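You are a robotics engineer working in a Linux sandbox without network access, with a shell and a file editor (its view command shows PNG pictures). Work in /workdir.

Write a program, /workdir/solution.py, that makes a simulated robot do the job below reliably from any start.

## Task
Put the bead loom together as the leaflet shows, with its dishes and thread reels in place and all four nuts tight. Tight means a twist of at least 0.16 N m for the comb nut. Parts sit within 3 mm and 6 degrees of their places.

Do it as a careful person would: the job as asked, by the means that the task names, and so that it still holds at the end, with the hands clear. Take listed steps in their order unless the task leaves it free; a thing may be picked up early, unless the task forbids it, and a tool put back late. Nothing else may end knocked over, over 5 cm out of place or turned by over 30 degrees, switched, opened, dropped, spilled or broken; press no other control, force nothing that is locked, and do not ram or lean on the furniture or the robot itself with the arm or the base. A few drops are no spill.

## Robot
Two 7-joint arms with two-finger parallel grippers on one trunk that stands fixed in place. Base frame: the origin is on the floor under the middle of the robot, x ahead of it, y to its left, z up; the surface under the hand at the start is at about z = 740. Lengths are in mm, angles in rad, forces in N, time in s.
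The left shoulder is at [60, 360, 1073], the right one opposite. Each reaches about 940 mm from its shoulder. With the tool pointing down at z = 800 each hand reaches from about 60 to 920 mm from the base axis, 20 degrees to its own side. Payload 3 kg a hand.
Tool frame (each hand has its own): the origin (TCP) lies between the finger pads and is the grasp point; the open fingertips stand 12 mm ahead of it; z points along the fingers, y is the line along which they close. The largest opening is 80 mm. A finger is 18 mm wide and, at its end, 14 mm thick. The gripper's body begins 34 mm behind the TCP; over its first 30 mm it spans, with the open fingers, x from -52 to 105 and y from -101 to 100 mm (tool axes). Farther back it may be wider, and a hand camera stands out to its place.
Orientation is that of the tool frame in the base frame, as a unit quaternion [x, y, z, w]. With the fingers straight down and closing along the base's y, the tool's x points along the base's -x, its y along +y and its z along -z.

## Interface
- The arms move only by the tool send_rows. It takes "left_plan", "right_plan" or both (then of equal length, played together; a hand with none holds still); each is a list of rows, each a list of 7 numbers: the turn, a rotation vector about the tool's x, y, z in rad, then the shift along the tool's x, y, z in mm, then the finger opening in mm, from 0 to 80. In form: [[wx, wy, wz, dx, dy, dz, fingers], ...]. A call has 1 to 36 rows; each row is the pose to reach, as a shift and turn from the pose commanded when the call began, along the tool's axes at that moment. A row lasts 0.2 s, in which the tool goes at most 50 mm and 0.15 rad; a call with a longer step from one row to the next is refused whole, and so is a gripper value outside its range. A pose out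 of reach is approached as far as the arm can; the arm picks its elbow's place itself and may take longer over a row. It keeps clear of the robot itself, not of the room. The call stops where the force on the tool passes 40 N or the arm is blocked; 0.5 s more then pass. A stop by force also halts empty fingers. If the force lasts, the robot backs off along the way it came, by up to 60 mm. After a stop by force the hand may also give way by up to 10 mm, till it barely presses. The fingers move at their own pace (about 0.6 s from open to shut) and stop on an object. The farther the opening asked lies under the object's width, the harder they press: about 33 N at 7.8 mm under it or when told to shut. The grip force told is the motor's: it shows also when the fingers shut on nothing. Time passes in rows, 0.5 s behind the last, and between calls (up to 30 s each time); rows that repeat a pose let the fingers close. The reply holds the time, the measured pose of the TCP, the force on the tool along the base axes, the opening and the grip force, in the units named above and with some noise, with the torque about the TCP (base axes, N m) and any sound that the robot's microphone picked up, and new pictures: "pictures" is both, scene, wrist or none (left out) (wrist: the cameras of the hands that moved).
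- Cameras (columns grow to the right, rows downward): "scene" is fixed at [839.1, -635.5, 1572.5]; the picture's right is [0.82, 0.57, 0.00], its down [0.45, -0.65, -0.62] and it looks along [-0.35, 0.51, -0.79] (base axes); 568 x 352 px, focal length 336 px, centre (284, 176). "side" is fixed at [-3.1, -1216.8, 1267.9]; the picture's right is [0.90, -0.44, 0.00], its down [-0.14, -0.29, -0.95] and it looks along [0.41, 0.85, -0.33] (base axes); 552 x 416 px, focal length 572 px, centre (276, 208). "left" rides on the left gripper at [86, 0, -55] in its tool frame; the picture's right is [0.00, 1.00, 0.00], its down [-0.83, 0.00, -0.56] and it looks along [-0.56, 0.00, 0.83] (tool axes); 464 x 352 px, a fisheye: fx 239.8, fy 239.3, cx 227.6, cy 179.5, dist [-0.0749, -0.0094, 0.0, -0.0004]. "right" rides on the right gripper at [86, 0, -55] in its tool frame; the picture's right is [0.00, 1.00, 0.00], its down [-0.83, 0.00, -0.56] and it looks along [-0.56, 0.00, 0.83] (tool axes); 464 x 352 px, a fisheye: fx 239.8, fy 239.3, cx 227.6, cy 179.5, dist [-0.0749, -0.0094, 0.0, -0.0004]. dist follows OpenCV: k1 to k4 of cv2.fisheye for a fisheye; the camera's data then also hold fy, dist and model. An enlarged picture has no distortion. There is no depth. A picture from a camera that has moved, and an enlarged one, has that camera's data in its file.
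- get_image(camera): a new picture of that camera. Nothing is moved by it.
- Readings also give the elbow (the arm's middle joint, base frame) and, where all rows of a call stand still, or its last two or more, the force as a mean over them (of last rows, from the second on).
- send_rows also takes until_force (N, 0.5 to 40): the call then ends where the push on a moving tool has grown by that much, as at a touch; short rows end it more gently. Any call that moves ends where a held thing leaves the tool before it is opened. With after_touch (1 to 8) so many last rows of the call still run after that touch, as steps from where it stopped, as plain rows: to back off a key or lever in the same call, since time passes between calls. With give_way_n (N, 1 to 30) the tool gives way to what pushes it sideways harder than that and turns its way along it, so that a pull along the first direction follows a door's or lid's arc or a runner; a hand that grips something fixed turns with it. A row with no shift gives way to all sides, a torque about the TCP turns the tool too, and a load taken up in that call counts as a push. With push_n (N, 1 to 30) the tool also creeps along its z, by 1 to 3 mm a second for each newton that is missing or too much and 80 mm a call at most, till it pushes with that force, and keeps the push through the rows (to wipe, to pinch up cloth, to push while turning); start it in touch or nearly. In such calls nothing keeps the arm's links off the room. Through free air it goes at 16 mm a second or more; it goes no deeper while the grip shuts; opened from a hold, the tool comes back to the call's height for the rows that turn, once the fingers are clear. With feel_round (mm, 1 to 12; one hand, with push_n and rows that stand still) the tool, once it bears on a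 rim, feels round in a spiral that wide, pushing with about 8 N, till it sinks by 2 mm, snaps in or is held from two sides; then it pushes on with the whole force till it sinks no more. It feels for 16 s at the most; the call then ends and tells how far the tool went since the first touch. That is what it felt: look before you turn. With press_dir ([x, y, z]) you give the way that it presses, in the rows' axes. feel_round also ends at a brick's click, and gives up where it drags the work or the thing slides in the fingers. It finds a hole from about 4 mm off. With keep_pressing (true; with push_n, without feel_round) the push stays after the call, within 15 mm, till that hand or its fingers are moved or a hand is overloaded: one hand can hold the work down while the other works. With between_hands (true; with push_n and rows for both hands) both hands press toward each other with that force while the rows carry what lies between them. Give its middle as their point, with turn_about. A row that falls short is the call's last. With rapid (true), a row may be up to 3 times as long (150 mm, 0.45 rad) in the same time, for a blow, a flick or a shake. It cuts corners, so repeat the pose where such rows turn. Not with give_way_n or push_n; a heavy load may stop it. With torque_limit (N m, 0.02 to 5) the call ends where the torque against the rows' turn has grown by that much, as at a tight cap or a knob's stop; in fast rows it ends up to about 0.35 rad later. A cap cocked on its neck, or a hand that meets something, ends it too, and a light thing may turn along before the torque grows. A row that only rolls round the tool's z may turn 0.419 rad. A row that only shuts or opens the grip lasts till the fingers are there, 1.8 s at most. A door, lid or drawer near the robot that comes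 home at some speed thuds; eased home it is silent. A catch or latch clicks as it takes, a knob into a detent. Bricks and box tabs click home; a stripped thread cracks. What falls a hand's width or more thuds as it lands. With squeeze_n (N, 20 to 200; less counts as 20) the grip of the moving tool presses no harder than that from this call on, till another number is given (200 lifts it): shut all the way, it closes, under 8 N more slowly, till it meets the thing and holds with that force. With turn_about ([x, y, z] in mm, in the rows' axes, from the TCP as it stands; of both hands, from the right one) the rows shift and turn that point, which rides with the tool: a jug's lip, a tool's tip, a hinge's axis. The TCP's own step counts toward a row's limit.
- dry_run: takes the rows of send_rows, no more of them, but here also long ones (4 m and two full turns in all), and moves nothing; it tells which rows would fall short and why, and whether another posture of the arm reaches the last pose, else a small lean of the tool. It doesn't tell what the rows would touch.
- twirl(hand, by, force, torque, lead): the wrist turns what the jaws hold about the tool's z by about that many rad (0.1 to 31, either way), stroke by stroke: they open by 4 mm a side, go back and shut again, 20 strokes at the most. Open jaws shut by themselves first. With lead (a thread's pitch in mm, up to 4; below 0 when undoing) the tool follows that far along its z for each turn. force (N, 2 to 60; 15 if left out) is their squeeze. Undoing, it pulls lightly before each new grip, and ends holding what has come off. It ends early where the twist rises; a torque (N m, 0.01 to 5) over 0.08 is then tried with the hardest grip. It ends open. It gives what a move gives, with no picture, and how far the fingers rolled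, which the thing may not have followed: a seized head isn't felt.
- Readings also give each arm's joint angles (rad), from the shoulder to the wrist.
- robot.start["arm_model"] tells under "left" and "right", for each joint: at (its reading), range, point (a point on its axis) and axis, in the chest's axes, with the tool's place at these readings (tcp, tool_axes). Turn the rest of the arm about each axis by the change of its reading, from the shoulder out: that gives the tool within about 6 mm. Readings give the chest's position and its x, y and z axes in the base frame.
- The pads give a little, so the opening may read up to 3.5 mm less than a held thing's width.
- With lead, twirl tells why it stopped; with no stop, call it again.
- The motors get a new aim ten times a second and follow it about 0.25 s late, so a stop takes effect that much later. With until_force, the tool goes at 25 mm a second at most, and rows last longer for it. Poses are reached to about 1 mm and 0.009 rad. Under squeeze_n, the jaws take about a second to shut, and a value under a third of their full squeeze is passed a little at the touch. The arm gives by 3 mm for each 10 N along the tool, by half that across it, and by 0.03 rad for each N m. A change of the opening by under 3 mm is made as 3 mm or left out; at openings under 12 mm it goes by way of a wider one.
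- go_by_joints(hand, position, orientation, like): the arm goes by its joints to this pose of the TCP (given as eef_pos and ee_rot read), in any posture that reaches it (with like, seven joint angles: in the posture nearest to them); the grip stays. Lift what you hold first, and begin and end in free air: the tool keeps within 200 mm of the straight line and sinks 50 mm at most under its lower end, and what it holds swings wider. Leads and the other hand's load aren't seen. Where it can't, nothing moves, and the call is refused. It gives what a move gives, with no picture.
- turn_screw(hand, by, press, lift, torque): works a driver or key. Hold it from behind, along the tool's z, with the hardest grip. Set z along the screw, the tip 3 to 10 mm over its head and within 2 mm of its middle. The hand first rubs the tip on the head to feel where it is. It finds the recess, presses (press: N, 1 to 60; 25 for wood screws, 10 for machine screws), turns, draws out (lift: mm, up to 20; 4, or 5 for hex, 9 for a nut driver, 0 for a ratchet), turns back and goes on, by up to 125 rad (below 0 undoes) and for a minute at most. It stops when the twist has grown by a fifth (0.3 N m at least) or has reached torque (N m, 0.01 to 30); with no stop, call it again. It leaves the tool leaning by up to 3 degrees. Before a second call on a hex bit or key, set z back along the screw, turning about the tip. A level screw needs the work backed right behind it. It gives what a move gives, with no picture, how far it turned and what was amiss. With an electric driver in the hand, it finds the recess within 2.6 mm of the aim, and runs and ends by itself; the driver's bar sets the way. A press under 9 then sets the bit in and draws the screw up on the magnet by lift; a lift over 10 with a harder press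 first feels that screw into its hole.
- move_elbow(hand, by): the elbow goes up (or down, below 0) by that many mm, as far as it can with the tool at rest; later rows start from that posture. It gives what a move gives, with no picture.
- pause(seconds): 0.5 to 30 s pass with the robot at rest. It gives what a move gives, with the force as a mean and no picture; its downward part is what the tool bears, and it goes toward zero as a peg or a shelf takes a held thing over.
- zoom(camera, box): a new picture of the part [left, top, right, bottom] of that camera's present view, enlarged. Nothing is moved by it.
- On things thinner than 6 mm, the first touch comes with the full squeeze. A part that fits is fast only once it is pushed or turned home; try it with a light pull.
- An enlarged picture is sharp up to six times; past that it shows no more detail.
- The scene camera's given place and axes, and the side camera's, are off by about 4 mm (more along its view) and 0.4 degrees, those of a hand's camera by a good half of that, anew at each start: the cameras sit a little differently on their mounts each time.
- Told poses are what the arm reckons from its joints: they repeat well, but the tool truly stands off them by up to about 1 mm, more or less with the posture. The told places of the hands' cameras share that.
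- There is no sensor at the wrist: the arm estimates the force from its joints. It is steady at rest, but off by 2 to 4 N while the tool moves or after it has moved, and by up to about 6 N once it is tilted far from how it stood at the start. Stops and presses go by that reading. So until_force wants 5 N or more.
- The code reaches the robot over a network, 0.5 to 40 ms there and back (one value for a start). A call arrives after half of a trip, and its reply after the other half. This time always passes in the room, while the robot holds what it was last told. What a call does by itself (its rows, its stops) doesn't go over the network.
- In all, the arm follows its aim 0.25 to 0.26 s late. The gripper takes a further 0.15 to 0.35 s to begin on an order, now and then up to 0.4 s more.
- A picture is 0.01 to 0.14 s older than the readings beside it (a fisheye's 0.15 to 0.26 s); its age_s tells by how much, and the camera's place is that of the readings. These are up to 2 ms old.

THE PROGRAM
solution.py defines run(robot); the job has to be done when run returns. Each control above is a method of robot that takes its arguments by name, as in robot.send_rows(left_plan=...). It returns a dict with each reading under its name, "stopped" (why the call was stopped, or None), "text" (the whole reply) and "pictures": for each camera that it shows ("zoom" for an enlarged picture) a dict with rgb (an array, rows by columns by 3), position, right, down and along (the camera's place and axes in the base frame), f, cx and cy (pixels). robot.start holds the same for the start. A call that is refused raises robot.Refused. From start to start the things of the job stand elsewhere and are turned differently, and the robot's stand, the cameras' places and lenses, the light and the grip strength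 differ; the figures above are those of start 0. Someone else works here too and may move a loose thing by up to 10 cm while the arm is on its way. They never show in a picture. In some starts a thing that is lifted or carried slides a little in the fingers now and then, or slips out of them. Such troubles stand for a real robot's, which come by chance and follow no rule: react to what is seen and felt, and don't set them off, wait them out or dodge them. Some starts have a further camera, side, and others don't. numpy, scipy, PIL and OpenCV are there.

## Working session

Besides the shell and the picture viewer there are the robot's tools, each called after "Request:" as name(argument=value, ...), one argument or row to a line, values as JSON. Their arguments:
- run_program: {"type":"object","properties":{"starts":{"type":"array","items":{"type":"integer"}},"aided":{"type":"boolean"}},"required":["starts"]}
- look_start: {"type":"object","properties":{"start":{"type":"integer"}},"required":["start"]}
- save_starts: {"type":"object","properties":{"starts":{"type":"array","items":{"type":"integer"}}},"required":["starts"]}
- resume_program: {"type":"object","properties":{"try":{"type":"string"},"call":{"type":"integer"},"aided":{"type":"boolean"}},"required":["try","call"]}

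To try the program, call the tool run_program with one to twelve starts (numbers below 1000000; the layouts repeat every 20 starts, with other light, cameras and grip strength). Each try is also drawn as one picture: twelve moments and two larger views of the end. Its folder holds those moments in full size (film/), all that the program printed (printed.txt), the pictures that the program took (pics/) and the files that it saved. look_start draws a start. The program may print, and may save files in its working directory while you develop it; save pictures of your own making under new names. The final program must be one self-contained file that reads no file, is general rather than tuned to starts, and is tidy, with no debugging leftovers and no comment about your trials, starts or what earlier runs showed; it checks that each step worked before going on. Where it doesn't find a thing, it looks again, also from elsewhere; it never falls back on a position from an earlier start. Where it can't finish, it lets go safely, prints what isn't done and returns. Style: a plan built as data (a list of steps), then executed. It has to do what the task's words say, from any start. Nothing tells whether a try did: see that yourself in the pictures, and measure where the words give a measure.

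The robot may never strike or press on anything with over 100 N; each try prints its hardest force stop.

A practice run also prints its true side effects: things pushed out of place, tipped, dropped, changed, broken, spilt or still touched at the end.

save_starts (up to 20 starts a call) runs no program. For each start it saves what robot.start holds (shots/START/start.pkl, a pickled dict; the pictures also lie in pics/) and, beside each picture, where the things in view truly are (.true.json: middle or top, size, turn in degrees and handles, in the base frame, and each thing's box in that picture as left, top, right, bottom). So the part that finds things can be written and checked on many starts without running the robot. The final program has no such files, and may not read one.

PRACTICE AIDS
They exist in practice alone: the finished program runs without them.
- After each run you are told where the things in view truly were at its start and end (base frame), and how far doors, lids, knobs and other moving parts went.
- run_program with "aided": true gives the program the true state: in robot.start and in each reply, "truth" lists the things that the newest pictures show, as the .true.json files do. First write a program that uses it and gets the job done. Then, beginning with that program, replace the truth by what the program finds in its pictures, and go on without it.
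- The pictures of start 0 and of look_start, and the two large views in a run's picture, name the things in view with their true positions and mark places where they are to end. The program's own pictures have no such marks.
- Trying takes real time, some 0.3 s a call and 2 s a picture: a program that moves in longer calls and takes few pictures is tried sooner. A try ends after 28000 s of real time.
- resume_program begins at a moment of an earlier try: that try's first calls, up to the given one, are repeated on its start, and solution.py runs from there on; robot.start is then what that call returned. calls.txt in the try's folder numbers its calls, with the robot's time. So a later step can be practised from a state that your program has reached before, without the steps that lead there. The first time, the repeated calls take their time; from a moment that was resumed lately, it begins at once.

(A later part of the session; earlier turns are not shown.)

View /workdir/v/a.png

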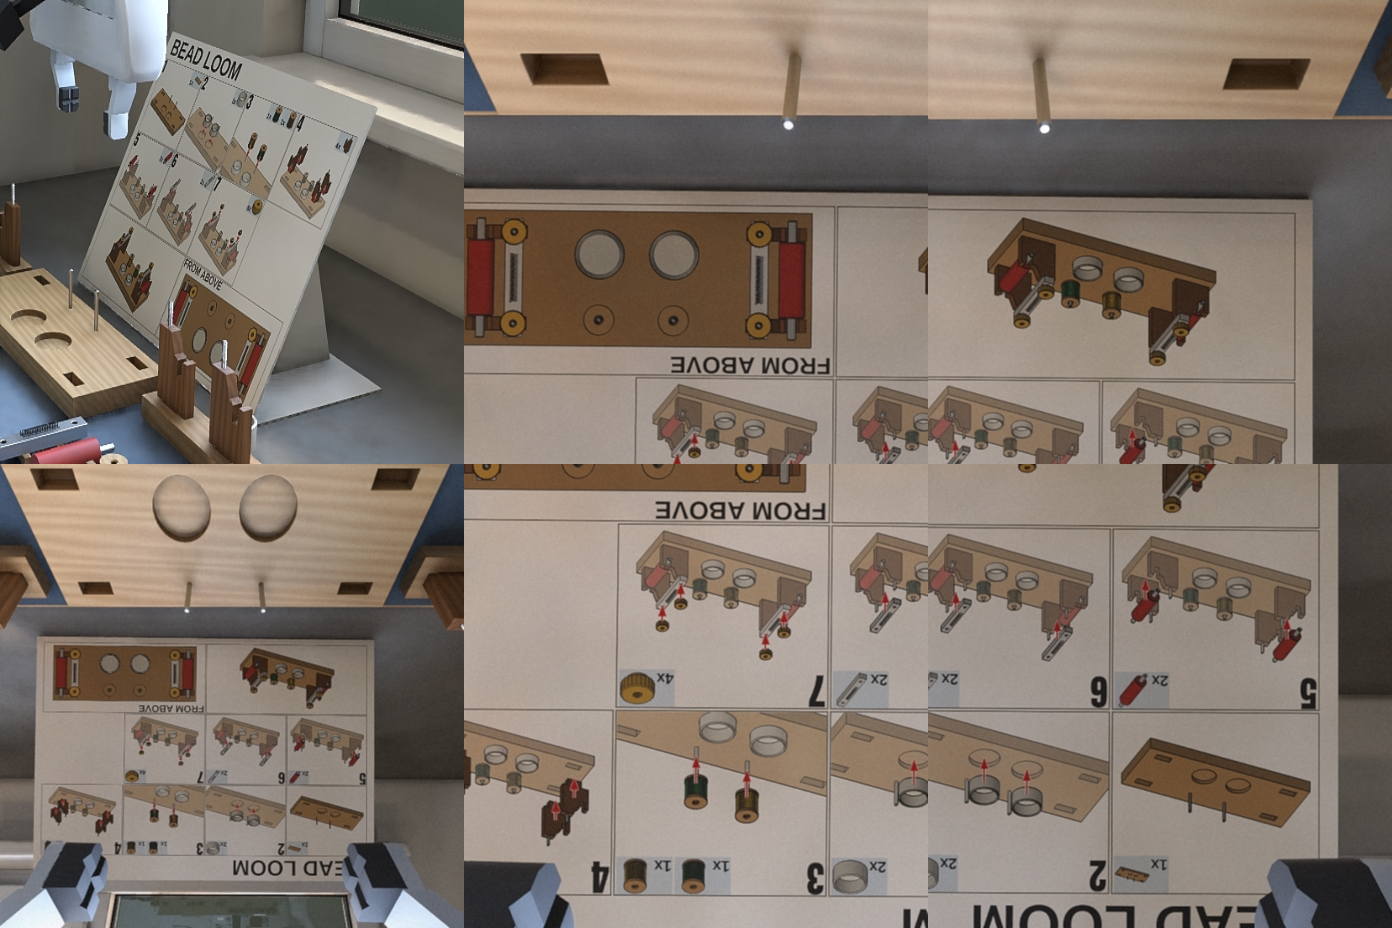

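View /workdir/runs/002_start0/film.png

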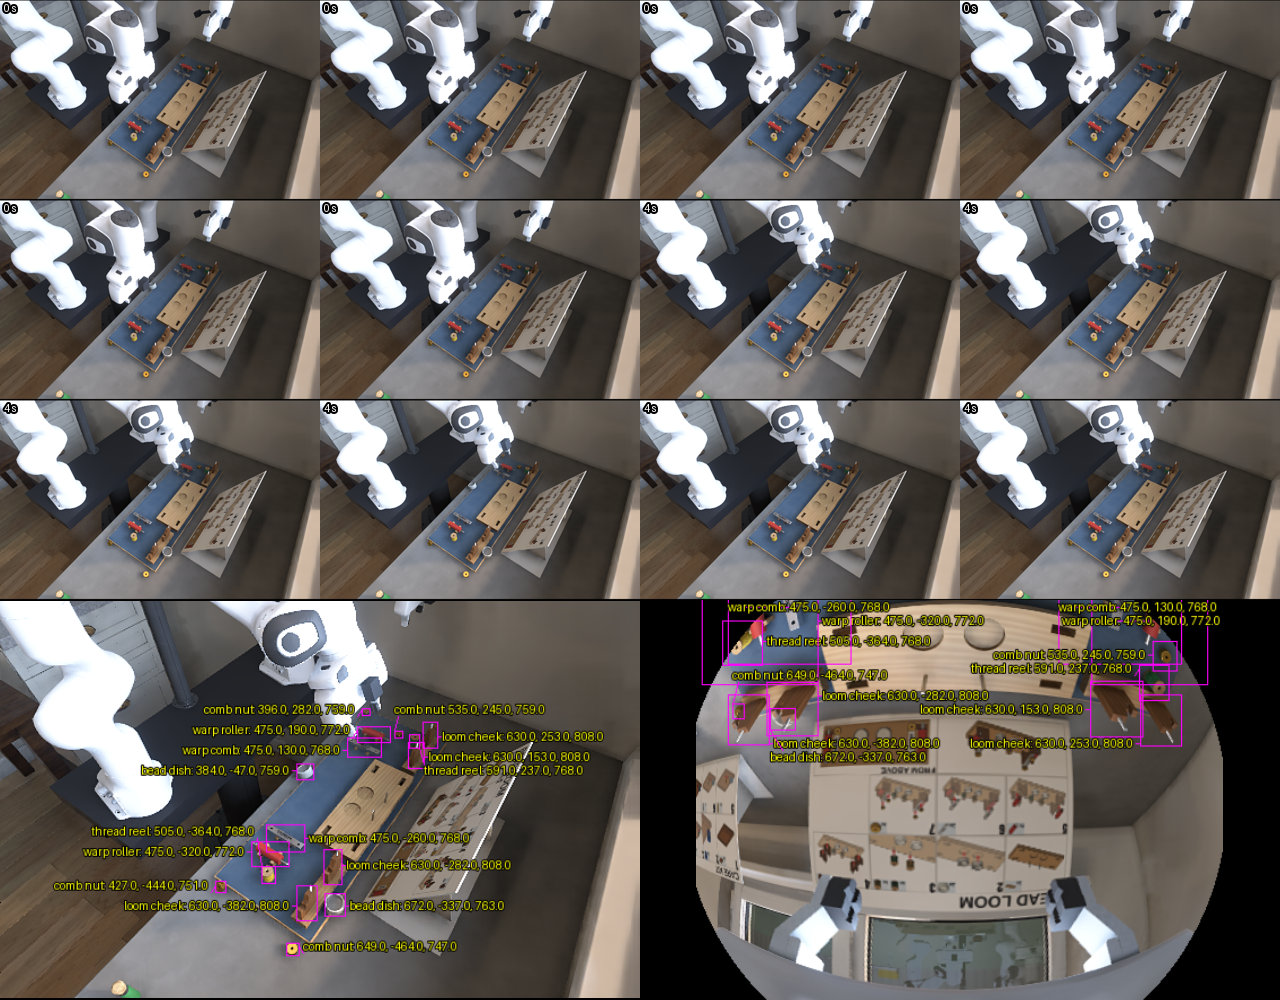

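```bash
cd /workdir; mkdir -p dev; cat > dev/explib.py <<'E'
import numpy as np, cv2, pickle, time, json
from scipy.spatial.transform import Rotation as Rot
DOWN=np.array([[-1,0,0],[0,1,0],[0,0,-1.]])
CAM_P=np.array([86,0,-55.]); CAM_R=np.array([[0,1,0],[-0.827,0,-0.562],[-0.562,0,0.827]]).T
def fish(p,X):
    d=np.atleast_2d(X)-p['position']; c=np.c_[d@p['right'],d@p['down'],d@p['along']]
    if p.get('model')=='fisheye':
        r=np.hypot(c[:,0],c[:,1]); th=np.arctan2(r,c[:,2]); k=p['dist']
        td=th*(1+k[0]*th**2+k[1]*th**4+k[2]*th**6+k[3]*th**8)
        return np.c_[p['cx']+p['f']*td*c[:,0]/np.maximum(r,1e-9),p['cy']+p['fy']*td*c[:,1]/np.maximum(r,1e-9)]
    return np.c_[p['cx']+p['f']*c[:,0]/c[:,2],p['cy']+p.get('fy',p['f'])*c[:,1]/c[:,2]]
class X:
    def __init__(s,robot):
        s.r=robot; s.last=robot.start; s.out={}
    def pose(s,h): return np.array(s.last[h+'_eef_pos']),Rot.from_quat(s.last[h+'_ee_rot']).as_matrix()
    def go(s,h,p,R):
        s.last=s.r.go_by_joints(hand=h,position=list(map(float,p)),orientation=Rot.from_matrix(R).as_quat().tolist())
    def look(s,h,target,dist,yaw=0,pitch=0):
        # camera axis pitched from straight down by pitch (deg) toward heading yaw
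        R=Rot.from_euler('z',yaw,degrees=True).as_matrix()@Rot.from_euler('y',34.2-pitch,degrees=True).as_matrix()@DOWN
        a=R@CAM_R[:,2]
        s.go(h,np.array(target)-dist*a-R@CAM_P,R)
    def cam(s,h):
        if h in('scene','side'): return s.r.start['pictures'][h]
        p,R=s.pose(h); C=R@CAM_R; d=dict(s.r.start['pictures'][h]); d.update(position=p+R@CAM_P,right=C[:,0],down=C[:,1],along=C[:,2]); return d
    def zoom(s,name,h,target,half):
        c=s.cam(h); u=fish(c,np.array(target,float))[0]; w=half/np.linalg.norm(np.array(target)-c['position'])*c['f']
        t=time.time()
        r=s.r.zoom(camera=h,box=[int(u[0]-w),int(u[1]-w),int(u[0]+w),int(u[1]+w)])
        p=r['pictures']['zoom']; p=dict(p); p['tcp']=s.pose(h) if h in('left','right') else None; p['truth']=r.get('truth'); s.out[name]=p
        print(name,r['text'][:60],p['f'],p['rgb'].shape,round(time.time()-t,2))
        cv2.imwrite(name+'.png',p['rgb'][:,:,::-1])
    def save(s): pickle.dump(s.out,open('out.pkl','wb'))
E
cat dev/explib.py > solution.py; cat >> solution.py <<'E'
def run(robot):
    x=X(robot)
    x.go('left',[450,450,1050],DOWN)
    x.zoom('grip_side','side',np.array(robot.start['right_eef_pos'])+[0,0,80],130)
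    x.zoom('grip_scene','scene',np.array(robot.start['right_eef_pos'])+[0,0,80],130)
    x.look('right',[760,-65,900],330,0,65)
    for i,(y,z) in enumerate([(50,960),(-30,960),(-110,960),(-190,960),(50,880),(-30,880),(-110,880),(20,790),(-150,790)]):
        x.zoom(f'leaf{i}','right',[690+(z-740)*0.45,y,z],60 if z>800 else 90)
    x.look('right',[590,-65,770],300,0,0)
    x.zoom('board','right',[590,-65,770],170)
    x.zoom('board_r','right',[590,-160,770],80)
    x.zoom('board_l','right',[590,30,770],80)
    x.look('right',[630,-330,810],260,0,55)
    x.zoom('cheeks','right',[630,-330,810],100)
    x.zoom('cheek1','right',[630,-282,810],60)
    x.look('right',[475,-290,770],230,0,0)
    x.zoom('roller_top','right',[475,-300,770],80)
    x.look('right',[475,-290,770],230,60,45)
    x.zoom('roller_obl','right',[475,-300,770],80)
    x.zoom('reel','right',[505,-364,768],35)
    x.look('right',[427,-444,751],200,0,30)
    x.zoom('nut','right',[427,-444,751],30)
    x.look('right',[649,-464,747],200,0,30)
    x.zoom('nut2','right',[649,-464,747],30)
    x.look('right',[384,-47,759],220,0,30)
    x.zoom('dish','right',[384,-47,759],40)
    x.save()
E
cat > dev/mont.py <<'E'
import cv2,numpy as np,sys,glob,os
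# usage: mont.py out cols size files...
out,cols,size=sys.argv[1],int(sys.argv[2]),int(sys.argv[3]); fs=sys.argv[4:]
ims=[]
for f in fs:
    im=cv2.imread(f); k=size/max(im.shape[:2]); im=cv2.resize(im,None,fx=k,fy=k,interpolation=cv2.INTER_AREA if k<1 else cv2.INTER_CUBIC)
    c=np.zeros((size,size,3),np.uint8); c[:im.shape[0],:im.shape[1]]=im[:size,:size]
    cv2.putText(c,os.path.basename(f)[:-4],(3,14),0,0.45,(0,255,255),1); ims.append(c)
while len(ims)%cols: ims.append(np.zeros_like(ims[0]))
cv2.imwrite(out,np.vstack([np.hstack(ims[i:i+cols]) for i in range(0,len(ims),cols)]))
E
```

```text
(no output)
```

Request:
run_program(
  starts=[0],
  aided=true,
)

```text
start 0: the program ran to its end; ended at 22 s after 31 calls; force stops 0; side effects: none; picture: runs/003_start0/film.png
truly, at the start (base frame, mm): loom cheek middle [630.0, 153.0, 808.0], turned -90.0 degrees; loom cheek middle [630.0, 253.0, 808.0], turned -90.0 degrees; loom cheek middle [630.0, -282.0, 808.0], turned 90.0 degrees; loom cheek middle [630.0, -382.0, 808.0], turned 90.0 degrees; warp roller middle [475.0, 190.0, 772.0], turned 90.0 degrees; warp comb middle [475.0, 130.0, 768.0], turned -90.0 degrees; bead dish middle [384.0, -47.0, 759.0], turned -101.0 degrees; thread reel middle [505.0, -364.0, 768.0], turned 125.0 degrees; warp roller middle [475.0, -320.0, 772.0], turned 90.0 degrees; warp comb middle [475.0, -260.0, 768.0], turned -90.0 degrees; bead dish middle [672.0, -337.0, 763.0], turned -93.0 degrees; thread reel middle [591.0, 237.0, 768.0], turned 148.0 degrees; comb nut middle [535.0, 245.0, 759.0], turned -44.0 degrees; comb nut middle [396.0, 282.0, 759.0], turned 30.0 degrees; comb nut middle [427.0, -444.0, 751.0], turned 17.0 degrees; comb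 nut middle [649.0, -464.0, 747.0], turned -150.0 degrees
truly, at the end (base frame, mm): loom cheek middle [589.0, 311.0, 808.0], turned -90.0 degrees; loom cheek middle [589.0, 411.0, 808.0], turned -90.0 degrees; loom cheek middle [591.0, -124.0, 808.0], turned 90.0 degrees; loom cheek middle [589.0, -217.0, 813.0], turned 90.0 degrees; warp roller middle [434.0, 347.0, 772.0], turned 90.0 degrees; warp comb middle [435.0, 285.0, 768.0], turned -88.0 degrees; bead dish middle [213.0, 482.0, 15.0], turned 126.0 degrees; thread reel middle [466.0, -207.0, 768.0], turned 125.0 degrees; warp roller middle [436.0, -162.0, 772.0], turned 90.0 degrees; warp comb middle [437.0, -106.0, 768.0], turned -91.0 degrees; bead dish middle [634.0, -180.0, 763.0], turned -93.0 degrees; thread reel middle [550.0, 394.0, 768.0], turned 148.0 degrees; comb nut middle [496.0, 397.0, 759.0], turned -43.0 degrees; comb nut middle [356.0, 430.0, 759.0], turned 42.0 degrees; comb nut middle [427.0, -432.0, 747.0], turned 33.0 degrees; comb nut middle [649.0, -464.0, 747.0], turned -150.0 degrees
grip_side 2.95 times; it has an f, cx and cy of its own 1686.1 (416, 552, 3) 0.39
grip_scene 2.63 times; it has an f, cx and cy of its own 883.8 (352, 568, 3) 0.34
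leaf0 4.49 times; it has an f, cx and cy of its own 1077.3 (464, 464, 3) 0.45
leaf1 4.93 times; it has an f, cx and cy of its own 1183.2 (464, 464, 3) 0.4
leaf2 4.88 times; it has an f, cx and cy of its own 1170.6 (464, 464, 3) 0.38
leaf3 4.40 times; it has an f, cx and cy of its own 1055.1 (464, 464, 3) 0.39
leaf4 4.66 times; it has an f, cx and cy of its own 1118.0 (464, 464, 3) 0.36
leaf5 5.04 times; it has an f, cx and cy of its own 1209.2 (464, 464, 3) 0.33
leaf6 5.06 times; it has an f, cx and cy of its own 1213.0 (464, 464, 3) 0.33
leaf7 2.74 times; it has an f, cx and cy of its own 656.1 (464, 464, 3) 0.38
leaf8 2.76 times; it has an f, cx and cy of its own 661.7 (464, 464, 3) 0.36
board 1.20 times; it has an f, cx and cy of its own 287.7 (464, 464, 3) 0.57
board_r 3.13 times; it has an f, cx and cy of its own 750.0 (464, 464, 3) 0.42
board_l 3.12 times; it has an f, cx and cy of its own 748.5 (464, 464, 3) 0.41
cheeks 2.19 times; it has an f, cx and cy of its own 524.0 (464, 464, 3) 0.46
cheek1 3.86 times; it has an f, cx and cy of its own 925.8 (464, 464, 3) 0.4
roller_top 2.44 times; it has an f, cx and cy of its own 585.7 (464, 464, 3) 0.57
roller_obl 2.37 times; it has an f, cx and cy of its own 568.5 (464, 464, 3) 0.47
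reel 4.66 times; it has an f, cx and cy of its own 1116.3 (464, 464, 3) 0.41
nut 6.31 times; it has an f, cx and cy of its own 1513.3 (464, 464, 3) 0.46
nut2 6.31 times; it has an f, cx and cy of its own 1513.3 (464, 464, 3) 0.54
dish 5.18 times; it has an f, cx and cy of its own 1242.4 (464, 464, 3) 0.45
```

View /workdir/runs/003_start0/film.png

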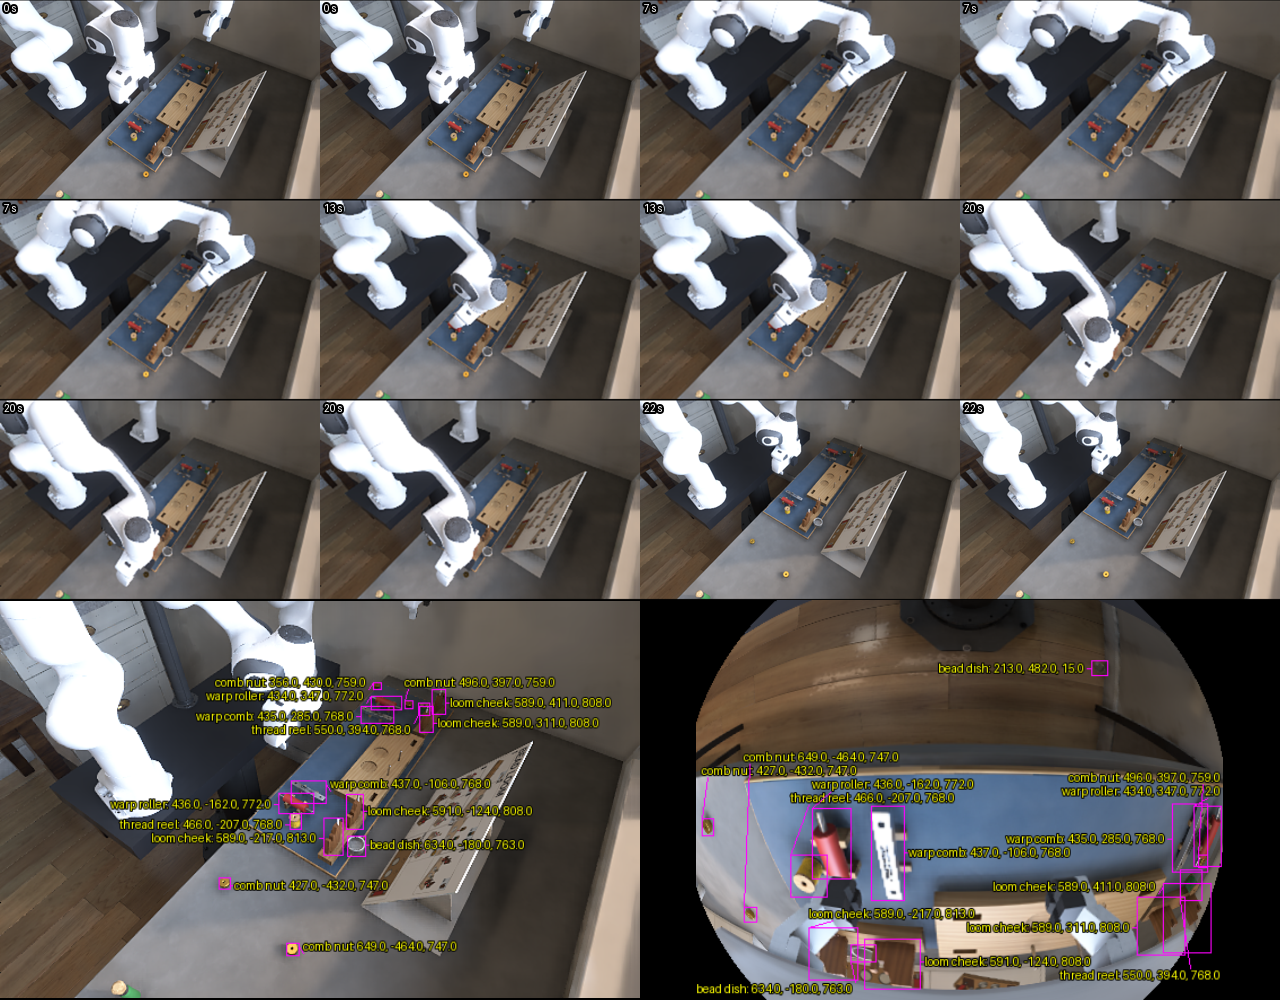

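```bash
cd /workdir/runs/003_start0; cat calls.txt | tr '\n' ';'; python3 ../../dev/mont.py ../../v/a.png 4 440 leaf[0-8].png board.png board_r.png board_l.png;  python3 ../../dev/mont.py ../../v/b.png 4 440 grip_side.png grip_scene.png cheeks.png cheek1.png roller_top.png roller_obl.png reel.png nut.png nut2.png dish.png
```

```text
1 1.7 s go_by_joints;2 1.8 s zoom;3 1.8 s zoom;4 4.0 s go_by_joints;5 4.0 s zoom;6 4.0 s zoom;7 4.0 s zoom;8 4.1 s zoom;9 4.1 s zoom;10 4.1 s zoom;11 4.1 s zoom;12 4.2 s zoom;13 4.2 s zoom;14 6.8 s go_by_joints;15 6.8 s zoom;16 6.9 s zoom;17 6.9 s zoom;18 10.3 s go_by_joints;19 10.3 s zoom;20 10.3 s zoom;21 12.7 s go_by_joints;22 12.7 s zoom;23 15.3 s go_by_joints;24 15.3 s zoom;25 15.4 s zoom;26 17.6 s go_by_joints;27 17.6 s zoom;28 19.6 s go_by_joints;29 19.6 s zoom;30 21.8 s go_by_joints;31 21.8 s zoom;
```

View /workdir/v/a.png

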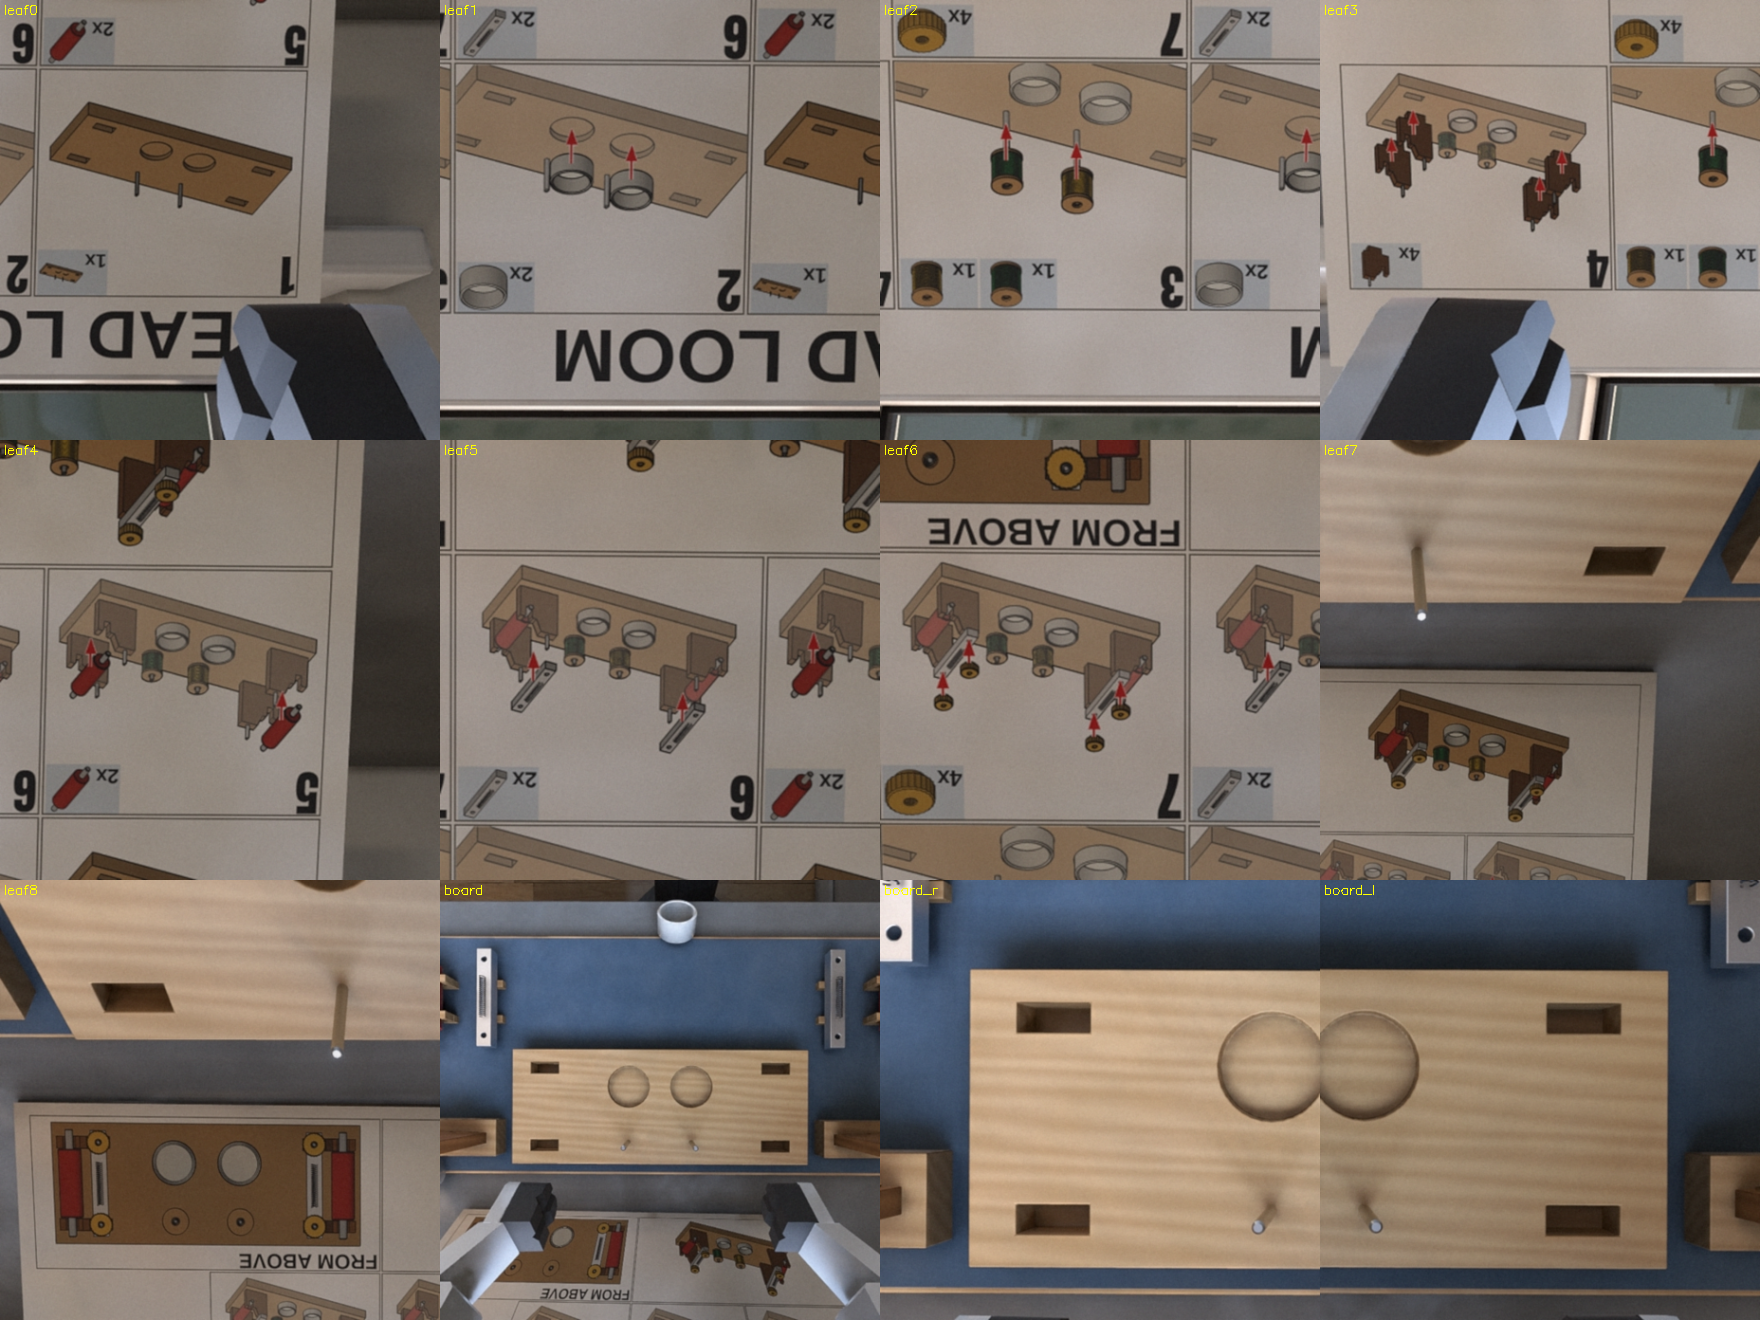

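View /workdir/v/b.png

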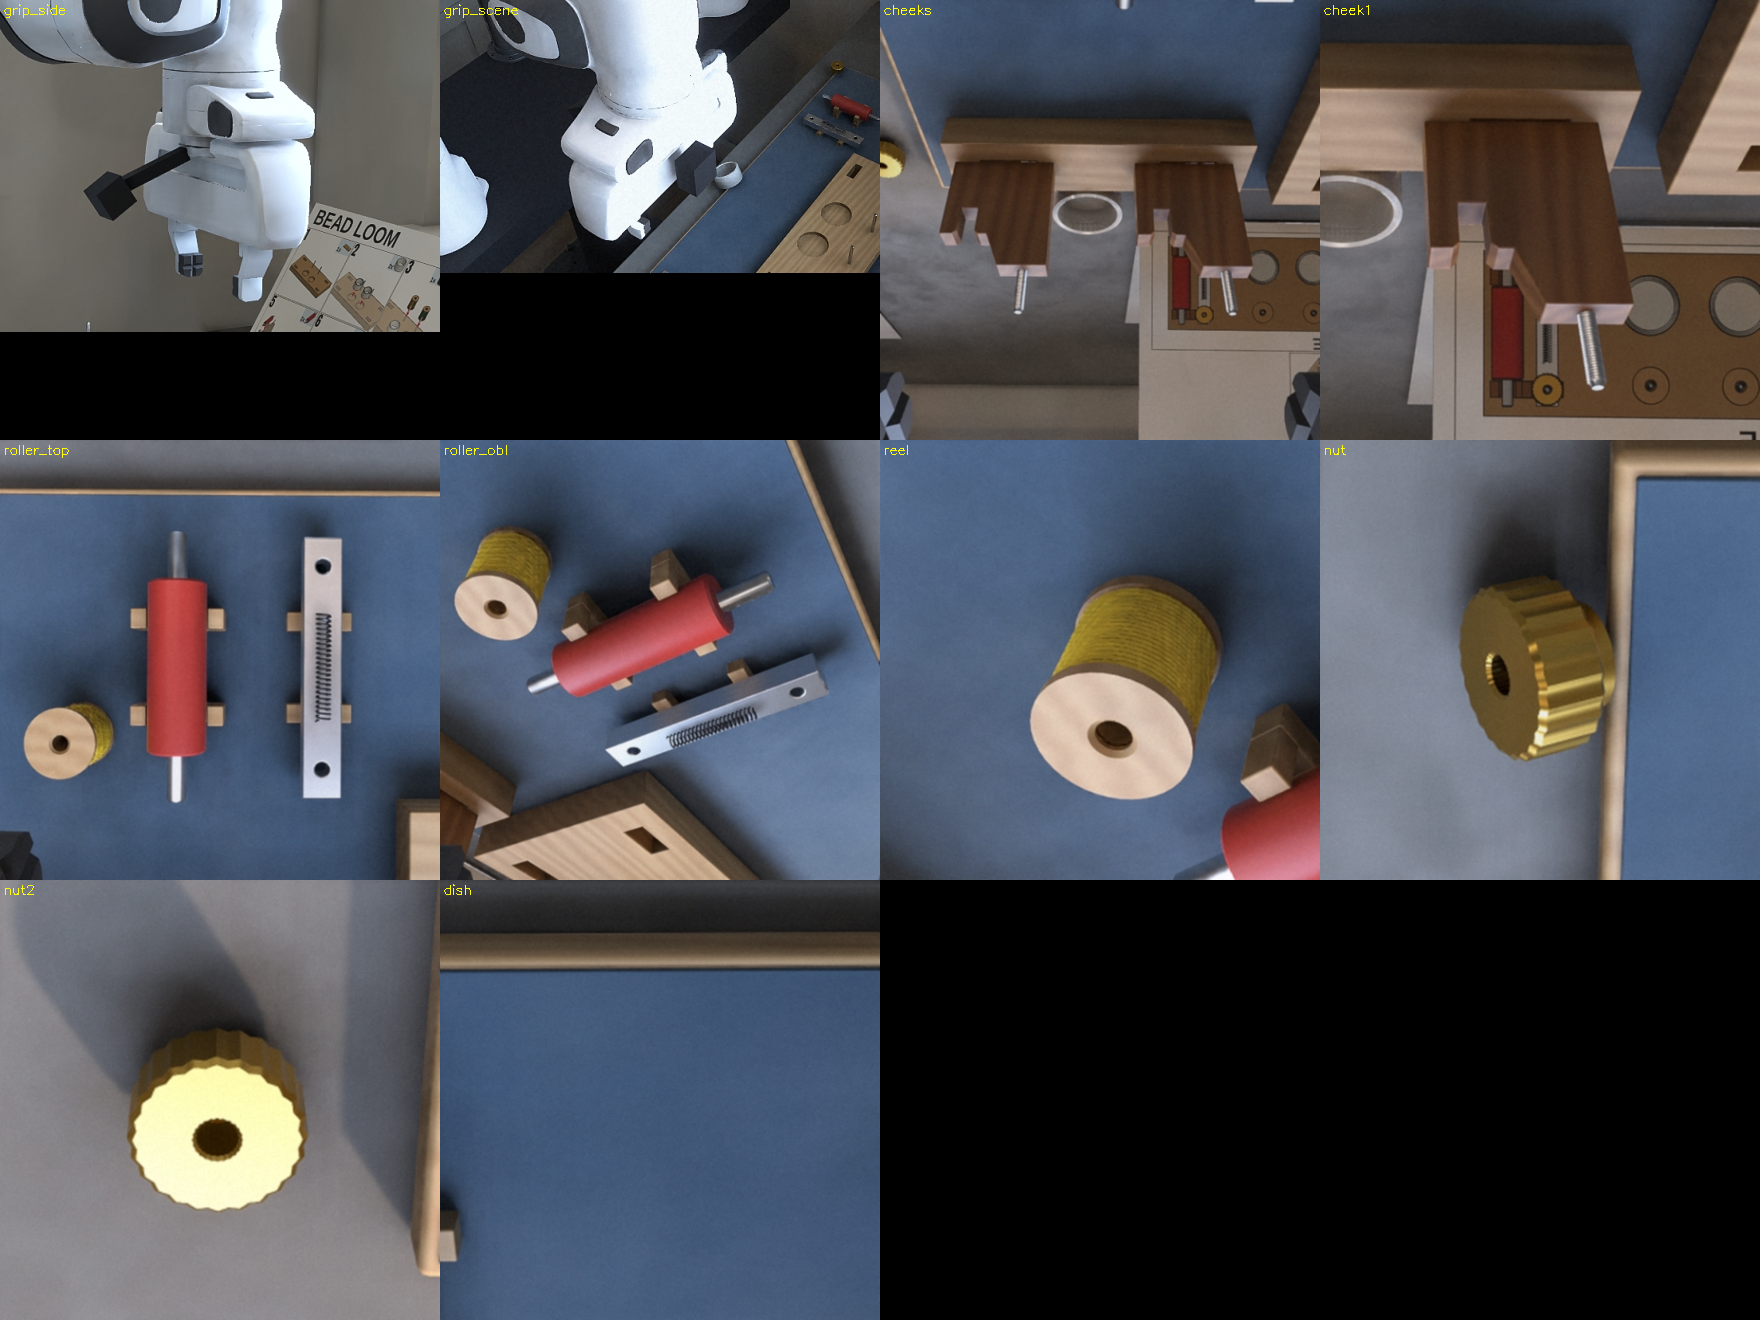

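```bash
cd /workdir; cat >> dev/explib.py <<'E'
def rows_to(p0,R0,p1,R1,grip,step=40,ang=0.14,minrows=1):
    w=Rot.from_matrix(R0.T@R1).as_rotvec(); d=R0.T@(np.array(p1,float)-p0)
    n=max(minrows,int(np.ceil(np.linalg.norm(d)/step)),int(np.ceil(np.linalg.norm(w)/ang)))
    return [[*map(float,w*(i/n)),*map(float,d*(i/n)),float(grip)] for i in range(1,n+1)]
def _mv(s,h,p,R=None,grip=None,step=40,hold=0,**kw):
    p0,R0=s.pose(h)
    if R is None: R=R0
    if not hasattr(s,'g'): s.g={'left':80,'right':80}
    if grip is not None: s.g[h]=grip
    rows=rows_to(p0,R0,p,R,s.g[h],step)
    rows+=[rows[-1]]*hold
    s.last=s.r.send_rows(**{h+'_plan':rows},**kw)
    p1,R1=s.pose(h)
    s.err=(p1-np.array(p),Rot.from_matrix(R1@R.T).as_rotvec())
    if s.last['stopped']: print('STOPPED',s.last['stopped'])
    return s.last
X.mv=_mv
def _go(s,h,p,R):
    p0,R0=s.pose(h)
    z=max(p0[2],p[2],950)
    if p0[2]<z-1 and np.hypot(*(p0-p)[:2])>5: s.mv(h,[p0[0],p0[1],z])
    if p[2]<z-1: s.mv(h,[p[0],p[1],z],R)
    s.mv(h,p,R,hold=1)
X.go=_go
def yawR(yaw,tilt=0): return Rot.from_euler('z',yaw,degrees=True).as_matrix()@Rot.from_euler('y',tilt,degrees=True).as_matrix()@DOWN
def _info(s,h,tag=''):
    r=s.last; print(tag,'t',r['clock'],r[h+'_eef_pos'],'F',r[h+'_force'],'T',r[h+'_torque'],'w',r[h+'_gripper_width'],r[h+'_gripper_force'],'stop',r['stopped'],{k:v for k,v in r.items() if not k.startswith(('left_','right_','chest')) and k not in('text','pictures','truth','clock','stopped')})
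X.info=_info
E
cat dev/explib.py > solution.py; cat >> solution.py <<'E'
def run(robot):
    np.set_printoptions(precision=4,suppress=True)
    x=X(robot); h='right'
    x.mv('left',[450,450,1050],DOWN)
    r=robot.dry_run(right_plan=[[0,0,0,-100,0,0,80],[0,0,2.5,-100,0,0,80],[0,0,0,-700,0,0,80]]); print({k:v for k,v in r.items() if k!='truth'})
    r=robot.dry_run(right_plan=[[0,0,0,-100,0,0,80],[0,0,-2.5,-100,0,0,80]]); print({k:v for k,v in r.items() if k!='truth'})
    t=np.array([560,-100,950.])
    for i in range(3):
        x.mv(h,t,DOWN); print(x.last['clock'],x.err)
    print(x.last['text'])
    for d in [0.2,0.2,0.5,-0.3,-0.3,1,-2,5,30]:
        t=t+[d,d,d]; x.mv(h,t,DOWN); print(d,x.last['clock'],x.err)
    for i in range(3):
        x.last=robot.pause(seconds=0.5); print(x.last['right_eef_pos'],x.last['right_ee_rot'],x.last['right_force'])
    k=0
    for yaw,pitch,d in [(0,0,260),(0,34.2,300),(60,34.2,300),(120,34.2,300),(-60,34.2,300),(0,15,230)]:
        x.look(h,[590,-65,770],d,yaw,pitch); print(x.err,x.last['right_joint angles'])
        for y in (-190,-65,60):
            x.zoom(f'b{k}',h,[590,y,775],62); k+=1
    x.go(h,[560,-100,950.],DOWN)
    x.zoom('fing',h,x.pose(h)[0],60)
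    x.mv(h,[560,-100,950.],DOWN,grip=24,hold=4)
    x.zoom('fing24',h,x.pose(h)[0],30)
    x.mv(h,[560,-100,950.],DOWN,grip=80,hold=4)
    x.save()
E
```

```text
(no output)
```

Request:
run_program(
  starts=[0],
)

```text
start 0: the program crashed; ended at 33 s after 48 calls; force stops 0; side effects: none; picture: runs/004_start0/film.png
truly, at the start (base frame, mm): loom cheek middle [630.0, 153.0, 808.0], turned -90.0 degrees; loom cheek middle [630.0, 253.0, 808.0], turned -90.0 degrees; loom cheek middle [630.0, -282.0, 808.0], turned 90.0 degrees; loom cheek middle [630.0, -382.0, 808.0], turned 90.0 degrees; warp roller middle [475.0, 190.0, 772.0], turned 90.0 degrees; warp comb middle [475.0, 130.0, 768.0], turned -90.0 degrees; bead dish middle [384.0, -47.0, 759.0], turned -101.0 degrees; thread reel middle [505.0, -364.0, 768.0], turned 125.0 degrees; warp roller middle [475.0, -320.0, 772.0], turned 90.0 degrees; warp comb middle [475.0, -260.0, 768.0], turned -90.0 degrees; bead dish middle [672.0, -337.0, 763.0], turned -93.0 degrees; thread reel middle [591.0, 237.0, 768.0], turned 148.0 degrees; comb nut middle [535.0, 245.0, 759.0], turned -44.0 degrees; comb nut middle [396.0, 282.0, 759.0], turned 30.0 degrees; comb nut middle [427.0, -444.0, 751.0], turned 17.0 degrees; comb nut middle [649.0, -464.0, 747.0], turned -150.0 degrees
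truly, at the end (base frame, mm): loom cheek middle [630.0, 153.0, 808.0], turned -90.0 degrees; loom cheek middle [630.0, 253.0, 808.0], turned -90.0 degrees; loom cheek middle [630.0, -282.0, 808.0], turned 90.0 degrees; loom cheek middle [630.0, -382.0, 808.0], turned 90.0 degrees; warp roller middle [475.0, 190.0, 772.0], turned 90.0 degrees; warp comb middle [475.0, 130.0, 768.0], turned -90.0 degrees; bead dish middle [384.0, -47.0, 759.0], turned -101.0 degrees; thread reel middle [505.0, -364.0, 768.0], turned 125.0 degrees; warp roller middle [475.0, -320.0, 772.0], turned 90.0 degrees; warp comb middle [475.0, -260.0, 768.0], turned -90.0 degrees; bead dish middle [672.0, -337.0, 763.0], turned -93.0 degrees; thread reel middle [591.0, 237.0, 768.0], turned 148.0 degrees; comb nut middle [535.0, 245.0, 759.0], turned -44.0 degrees; comb nut middle [396.0, 282.0, 759.0], turned 30.0 degrees; comb nut middle [427.0, -444.0, 751.0], turned 17.0 degrees; comb nut middle [649.0, -464.0, 747.0], turned -150.0 degrees
 cy of its own 740.6 (464, 464, 3) 0.46
(array([ 0.3, -0.3,  0.7]), array([ 0.002,  0.   , -0.002])) [0.276, 0.108, 0.309, 2.238, -0.044, 0.801, 0.614]
b3 3.83 times; it has an f, cx and cy of its own 918.1 (464, 464, 3) 0.51
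b4 4.46 times; it has an f, cx and cy of its own 1069.8 (464, 464, 3) 0.47
b5 3.89 times; it has an f, cx and cy of its own 932.5 (464, 464, 3) 0.43
(array([ 0.1   ,  0.2337, -0.9   ]), array([-0.001 ,  0.0017, -0.0017])) [0.133, 0.117, 0.298, 2.231, -0.045, 0.803, -0.585]
b6 2.80 times; it has an f, cx and cy of its own 671.6 (464, 464, 3) 0.59
b7 4.41 times; it has an f, cx and cy of its own 1058.1 (464, 464, 3) 0.47
b8 4.93 times; it has an f, cx and cy of its own 1183.2 (464, 464, 3) 0.43
(array([ 0.    , -0.0663,  0.1   ]), array([0.0003, 0.0045, 0.0044])) [0.033, 0.333, 0.363, 1.937, -0.147, 0.901, -1.628]
b9 2.79 times; it has an f, cx and cy of its own 668.0 (464, 464, 3) 0.53
b10 4.45 times; it has an f, cx and cy of its own 1068.3 (464, 464, 3) 0.49
b11 4.94 times; it has an f, cx and cy of its own 1185.0 (464, 464, 3) 0.52
(array([  6.8   , -11.0337,   0.2   ]), array([ 0.0032, -0.0065, -0.2398])) [-0.518, 1.468, 1.714, 1.855, -1.436, 1.676, -3.646]
b12 5.01 times; it has an f, cx and cy of its own 1201.6 (464, 464, 3) 0.69
b13 4.23 times; it has an f, cx and cy of its own 1013.5 (464, 464, 3) 0.49
b14 2.38 times; it has an f, cx and cy of its own 570.2 (464, 464, 3) 0.49
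(array([-38.4123,  60.6   ,  51.0841]), array([-0.2096, -0.2924, -1.2652])) [-0.483, 1.642, 1.82, 1.854, -1.576, 1.829, -3.646]
b15 5.07 times; it has an f, cx and cy of its own 1216.8 (464, 464, 3) 0.5
b16 4.27 times; it has an f, cx and cy of its own 1024.3 (464, 464, 3) 0.46
b17 2.36 times; it has an f, cx and cy of its own 565.1 (464, 464, 3) 0.42
Traceback (most recent call last):
  File "solution.py", line 82, in run
    x.zoom('fing',h,x.pose(h)[0],60)
    ~~~~~~^^^^^^^^^^^^^^^^^^^^^^^^^^
  File "solution.py", line 29, in zoom
    r=s.r.zoom(camera=h,box=[int(u[0]-w),int(u[1]-w),int(u[0]+w),int(u[1]+w)])
Refused: 416 is not a number from 0 to 352
```

```bash
cd /workdir; head -c 5500 runs/004_start0/printed.txt
```

```text
{'stopped': None, 'text': 'right hand would fall short: row 3 (row 3: the arm is stretched; short by 362.0 mm and 1.501 rad; no clear posture reaches the last pose from here)', 'right hand would fall short': 'row 3 (row 3: the arm is stretched; short by 362.0 mm and 1.501 rad; no clear posture reaches the last pose from here)', 'pictures': {}}
{'stopped': None, 'text': 'every row is in reach', 'every row is in reach': '', 'pictures': {}}
4.1 (array([-0.2,  0.3,  0.1]), array([-0.004,  0.004, -0.004]))
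4.8 (array([ 0.3, -0.6, -0.2]), array([ 0.004, -0.006,  0.008]))
5.5 (array([ 0.4, -0.4, -0.1]), array([-0.002,  0.002, -0.002]))
clock: 5.5
left_eef_pos: [450.0, 449.8, 1050.7]
left_ee_rot: [-0.001, 1.0, 0.0, -0.001]
left_force: [0.9, 0.6, 1.4]
left_torque: [-0.08, 0.13, -0.08]
left_gripper_width: 80.0
left_gripper_force: 0.1
left_joint angles: [-0.014, -0.435, -0.204, 2.564, -0.101, 1.007, -0.143]
left_elbow: [0.0, 376.2, 1393.9]
right_eef_pos: [560.4, -100.4, 949.9]
right_ee_rot: [0.001, 1.0, -0.001, -0.001]
right_force: [1.5, 0.3, 1.3]
right_torque: [-0.09, 0.2, 0.03]
right_gripper_width: 80.0
right_gripper_force: 0.1
right_joint angles: [0.215, 0.208, 0.269, 2.143, -0.077, 0.801, 0.534]
right_elbow: [195.1, -308.1, 1366.1]
right joints allow a turn about the tool's z of: [1.571, -4.712]
chest position: [-0.2, -0.0, 1072.9]
chest axes: [[1.0, 0.0, 0.0], [0.0, 1.0, 0.0], [0.0, 0.0, 1.0]]
0.2 6.2 (array([-0.5,  0.3, -0.4]), array([-0.002,  0.002, -0.002]))
0.2 6.9 (array([-0.1,  0.7, -0.1]), array([ 0.004, -0.006, -0.002]))
0.5 7.6 (array([ 0.2, -0.9,  0.8]), array([-0.002,  0.002, -0.002]))
-0.3 8.3 (array([-0.6,  0.2,  0.1]), array([-0.002,  0.002, -0.002]))
-0.3 9.1 (array([ 0.5, -0.4, -0.6]), array([-0.002,  0.004,  0.008]))
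1 9.8 (array([-0.1,  0.8, -0. ]), array([ 0.004, -0.006, -0.002]))
-2 10.5 (array([ 0.2, -0.2,  0.1]), array([-0.002,  0.004, -0.002]))
5 11.3 (array([-0.3, -0.1,  0.3]), array([ 0.004, -0.004, -0.002]))
30 12.2 (array([ 0.7,  0.1, -0.4]), array([-0.004,  0.004,  0.006]))
[594.6, -65.6, 983.9] [-0.003, 1.0, -0.001, -0.002] [0.5, 0.0, -0.4]
[594.6, -65.6, 983.9] [-0.003, 1.0, -0.001, -0.002] [0.8, -0.2, -0.4]
[594.6, -65.6, 983.9] [-0.003, 1.0, -0.001, -0.002] [0.6, -0.2, -0.4]
(array([-0.3205,  0.    , -1.2419]), array([-0.0001,  0.0086,  0.0063])) [0.229, 0.843, 0.276, 1.15, 0.056, 1.716, 0.459]
b0 3.10 times; it has an f, cx and cy of its own 742.8 (464, 464, 3) 0.54
b1 3.76 times; it has an f, cx and cy of its own 901.9 (464, 464, 3) 0.48
b2 3.09 times; it has an f, cx and cy of its own 740.6 (464, 464, 3) 0.46
(array([ 0.3, -0.3,  0.7]), array([ 0.002,  0.   , -0.002])) [0.276, 0.108, 0.309, 2.238, -0.044, 0.801, 0.614]
b3 3.83 times; it has an f, cx and cy of its own 918.1 (464, 464, 3) 0.51
b4 4.46 times; it has an f, cx and cy of its own 1069.8 (464, 464, 3) 0.47
b5 3.89 times; it has an f, cx and cy of its own 932.5 (464, 464, 3) 0.43
(array([ 0.1   ,  0.2337, -0.9   ]), array([-0.001 ,  0.0017, -0.0017])) [0.133, 0.117, 0.298, 2.231, -0.045, 0.803, -0.585]
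b6 2.80 times; it has an f, cx and cy of its own 671.6 (464, 464, 3) 0.59
b7 4.41 times; it has an f, cx and cy of its own 1058.1 (464, 464, 3) 0.47
b8 4.93 times; it has an f, cx and cy of its own 1183.2 (464, 464, 3) 0.43
(array([ 0.    , -0.0663,  0.1   ]), array([0.0003, 0.0045, 0.0044])) [0.033, 0.333, 0.363, 1.937, -0.147, 0.901, -1.628]
b9 2.79 times; it has an f, cx and cy of its own 668.0 (464, 464, 3) 0.53
b10 4.45 times; it has an f, cx and cy of its own 1068.3 (464, 464, 3) 0.49
b11 4.94 times; it has an f, cx and cy of its own 1185.0 (464, 464, 3) 0.52
(array([  6.8   , -11.0337,   0.2   ]), array([ 0.0032, -0.0065, -0.2398])) [-0.518, 1.468, 1.714, 1.855, -1.436, 1.676, -3.646]
b12 5.01 times; it has an f, cx and cy of its own 1201.6 (464, 464, 3) 0.69
b13 4.23 times; it has an f, cx and cy of its own 1013.5 (464, 464, 3) 0.49
b14 2.38 times; it has an f, cx and cy of its own 570.2 (464, 464, 3) 0.49
(array([-38.4123,  60.6   ,  51.0841]), array([-0.2096, -0.2924, -1.2652])) [-0.483, 1.642, 1.82, 1.854, -1.576, 1.829, -3.646]
b15 5.07 times; it has an f, cx and cy of its own 1216.8 (464, 464, 3) 0.5
b16 4.27 times; it has an f, cx and cy of its own 1024.3 (464, 464, 3) 0.46
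b17 2.36 times; it has an f, cx and cy of its own 565.1 (464, 464, 3) 0.42
Traceback (most recent call last):
  File "solution.py", line 82, in run
    x.zoom('fing',h,x.pose(h)[0],60)
    ~~~~~~^^^^^^^^^^^^^^^^^^^^^^^^^^
  File "solution.py", line 29, in zoom
    r=s.r.zoom(camera=h,box=[int(u[0]-w),int(u[1]-w),int(u[0]+w),int(u[1]+w)])
Refused: 416 is not a number from 0 to 352
```

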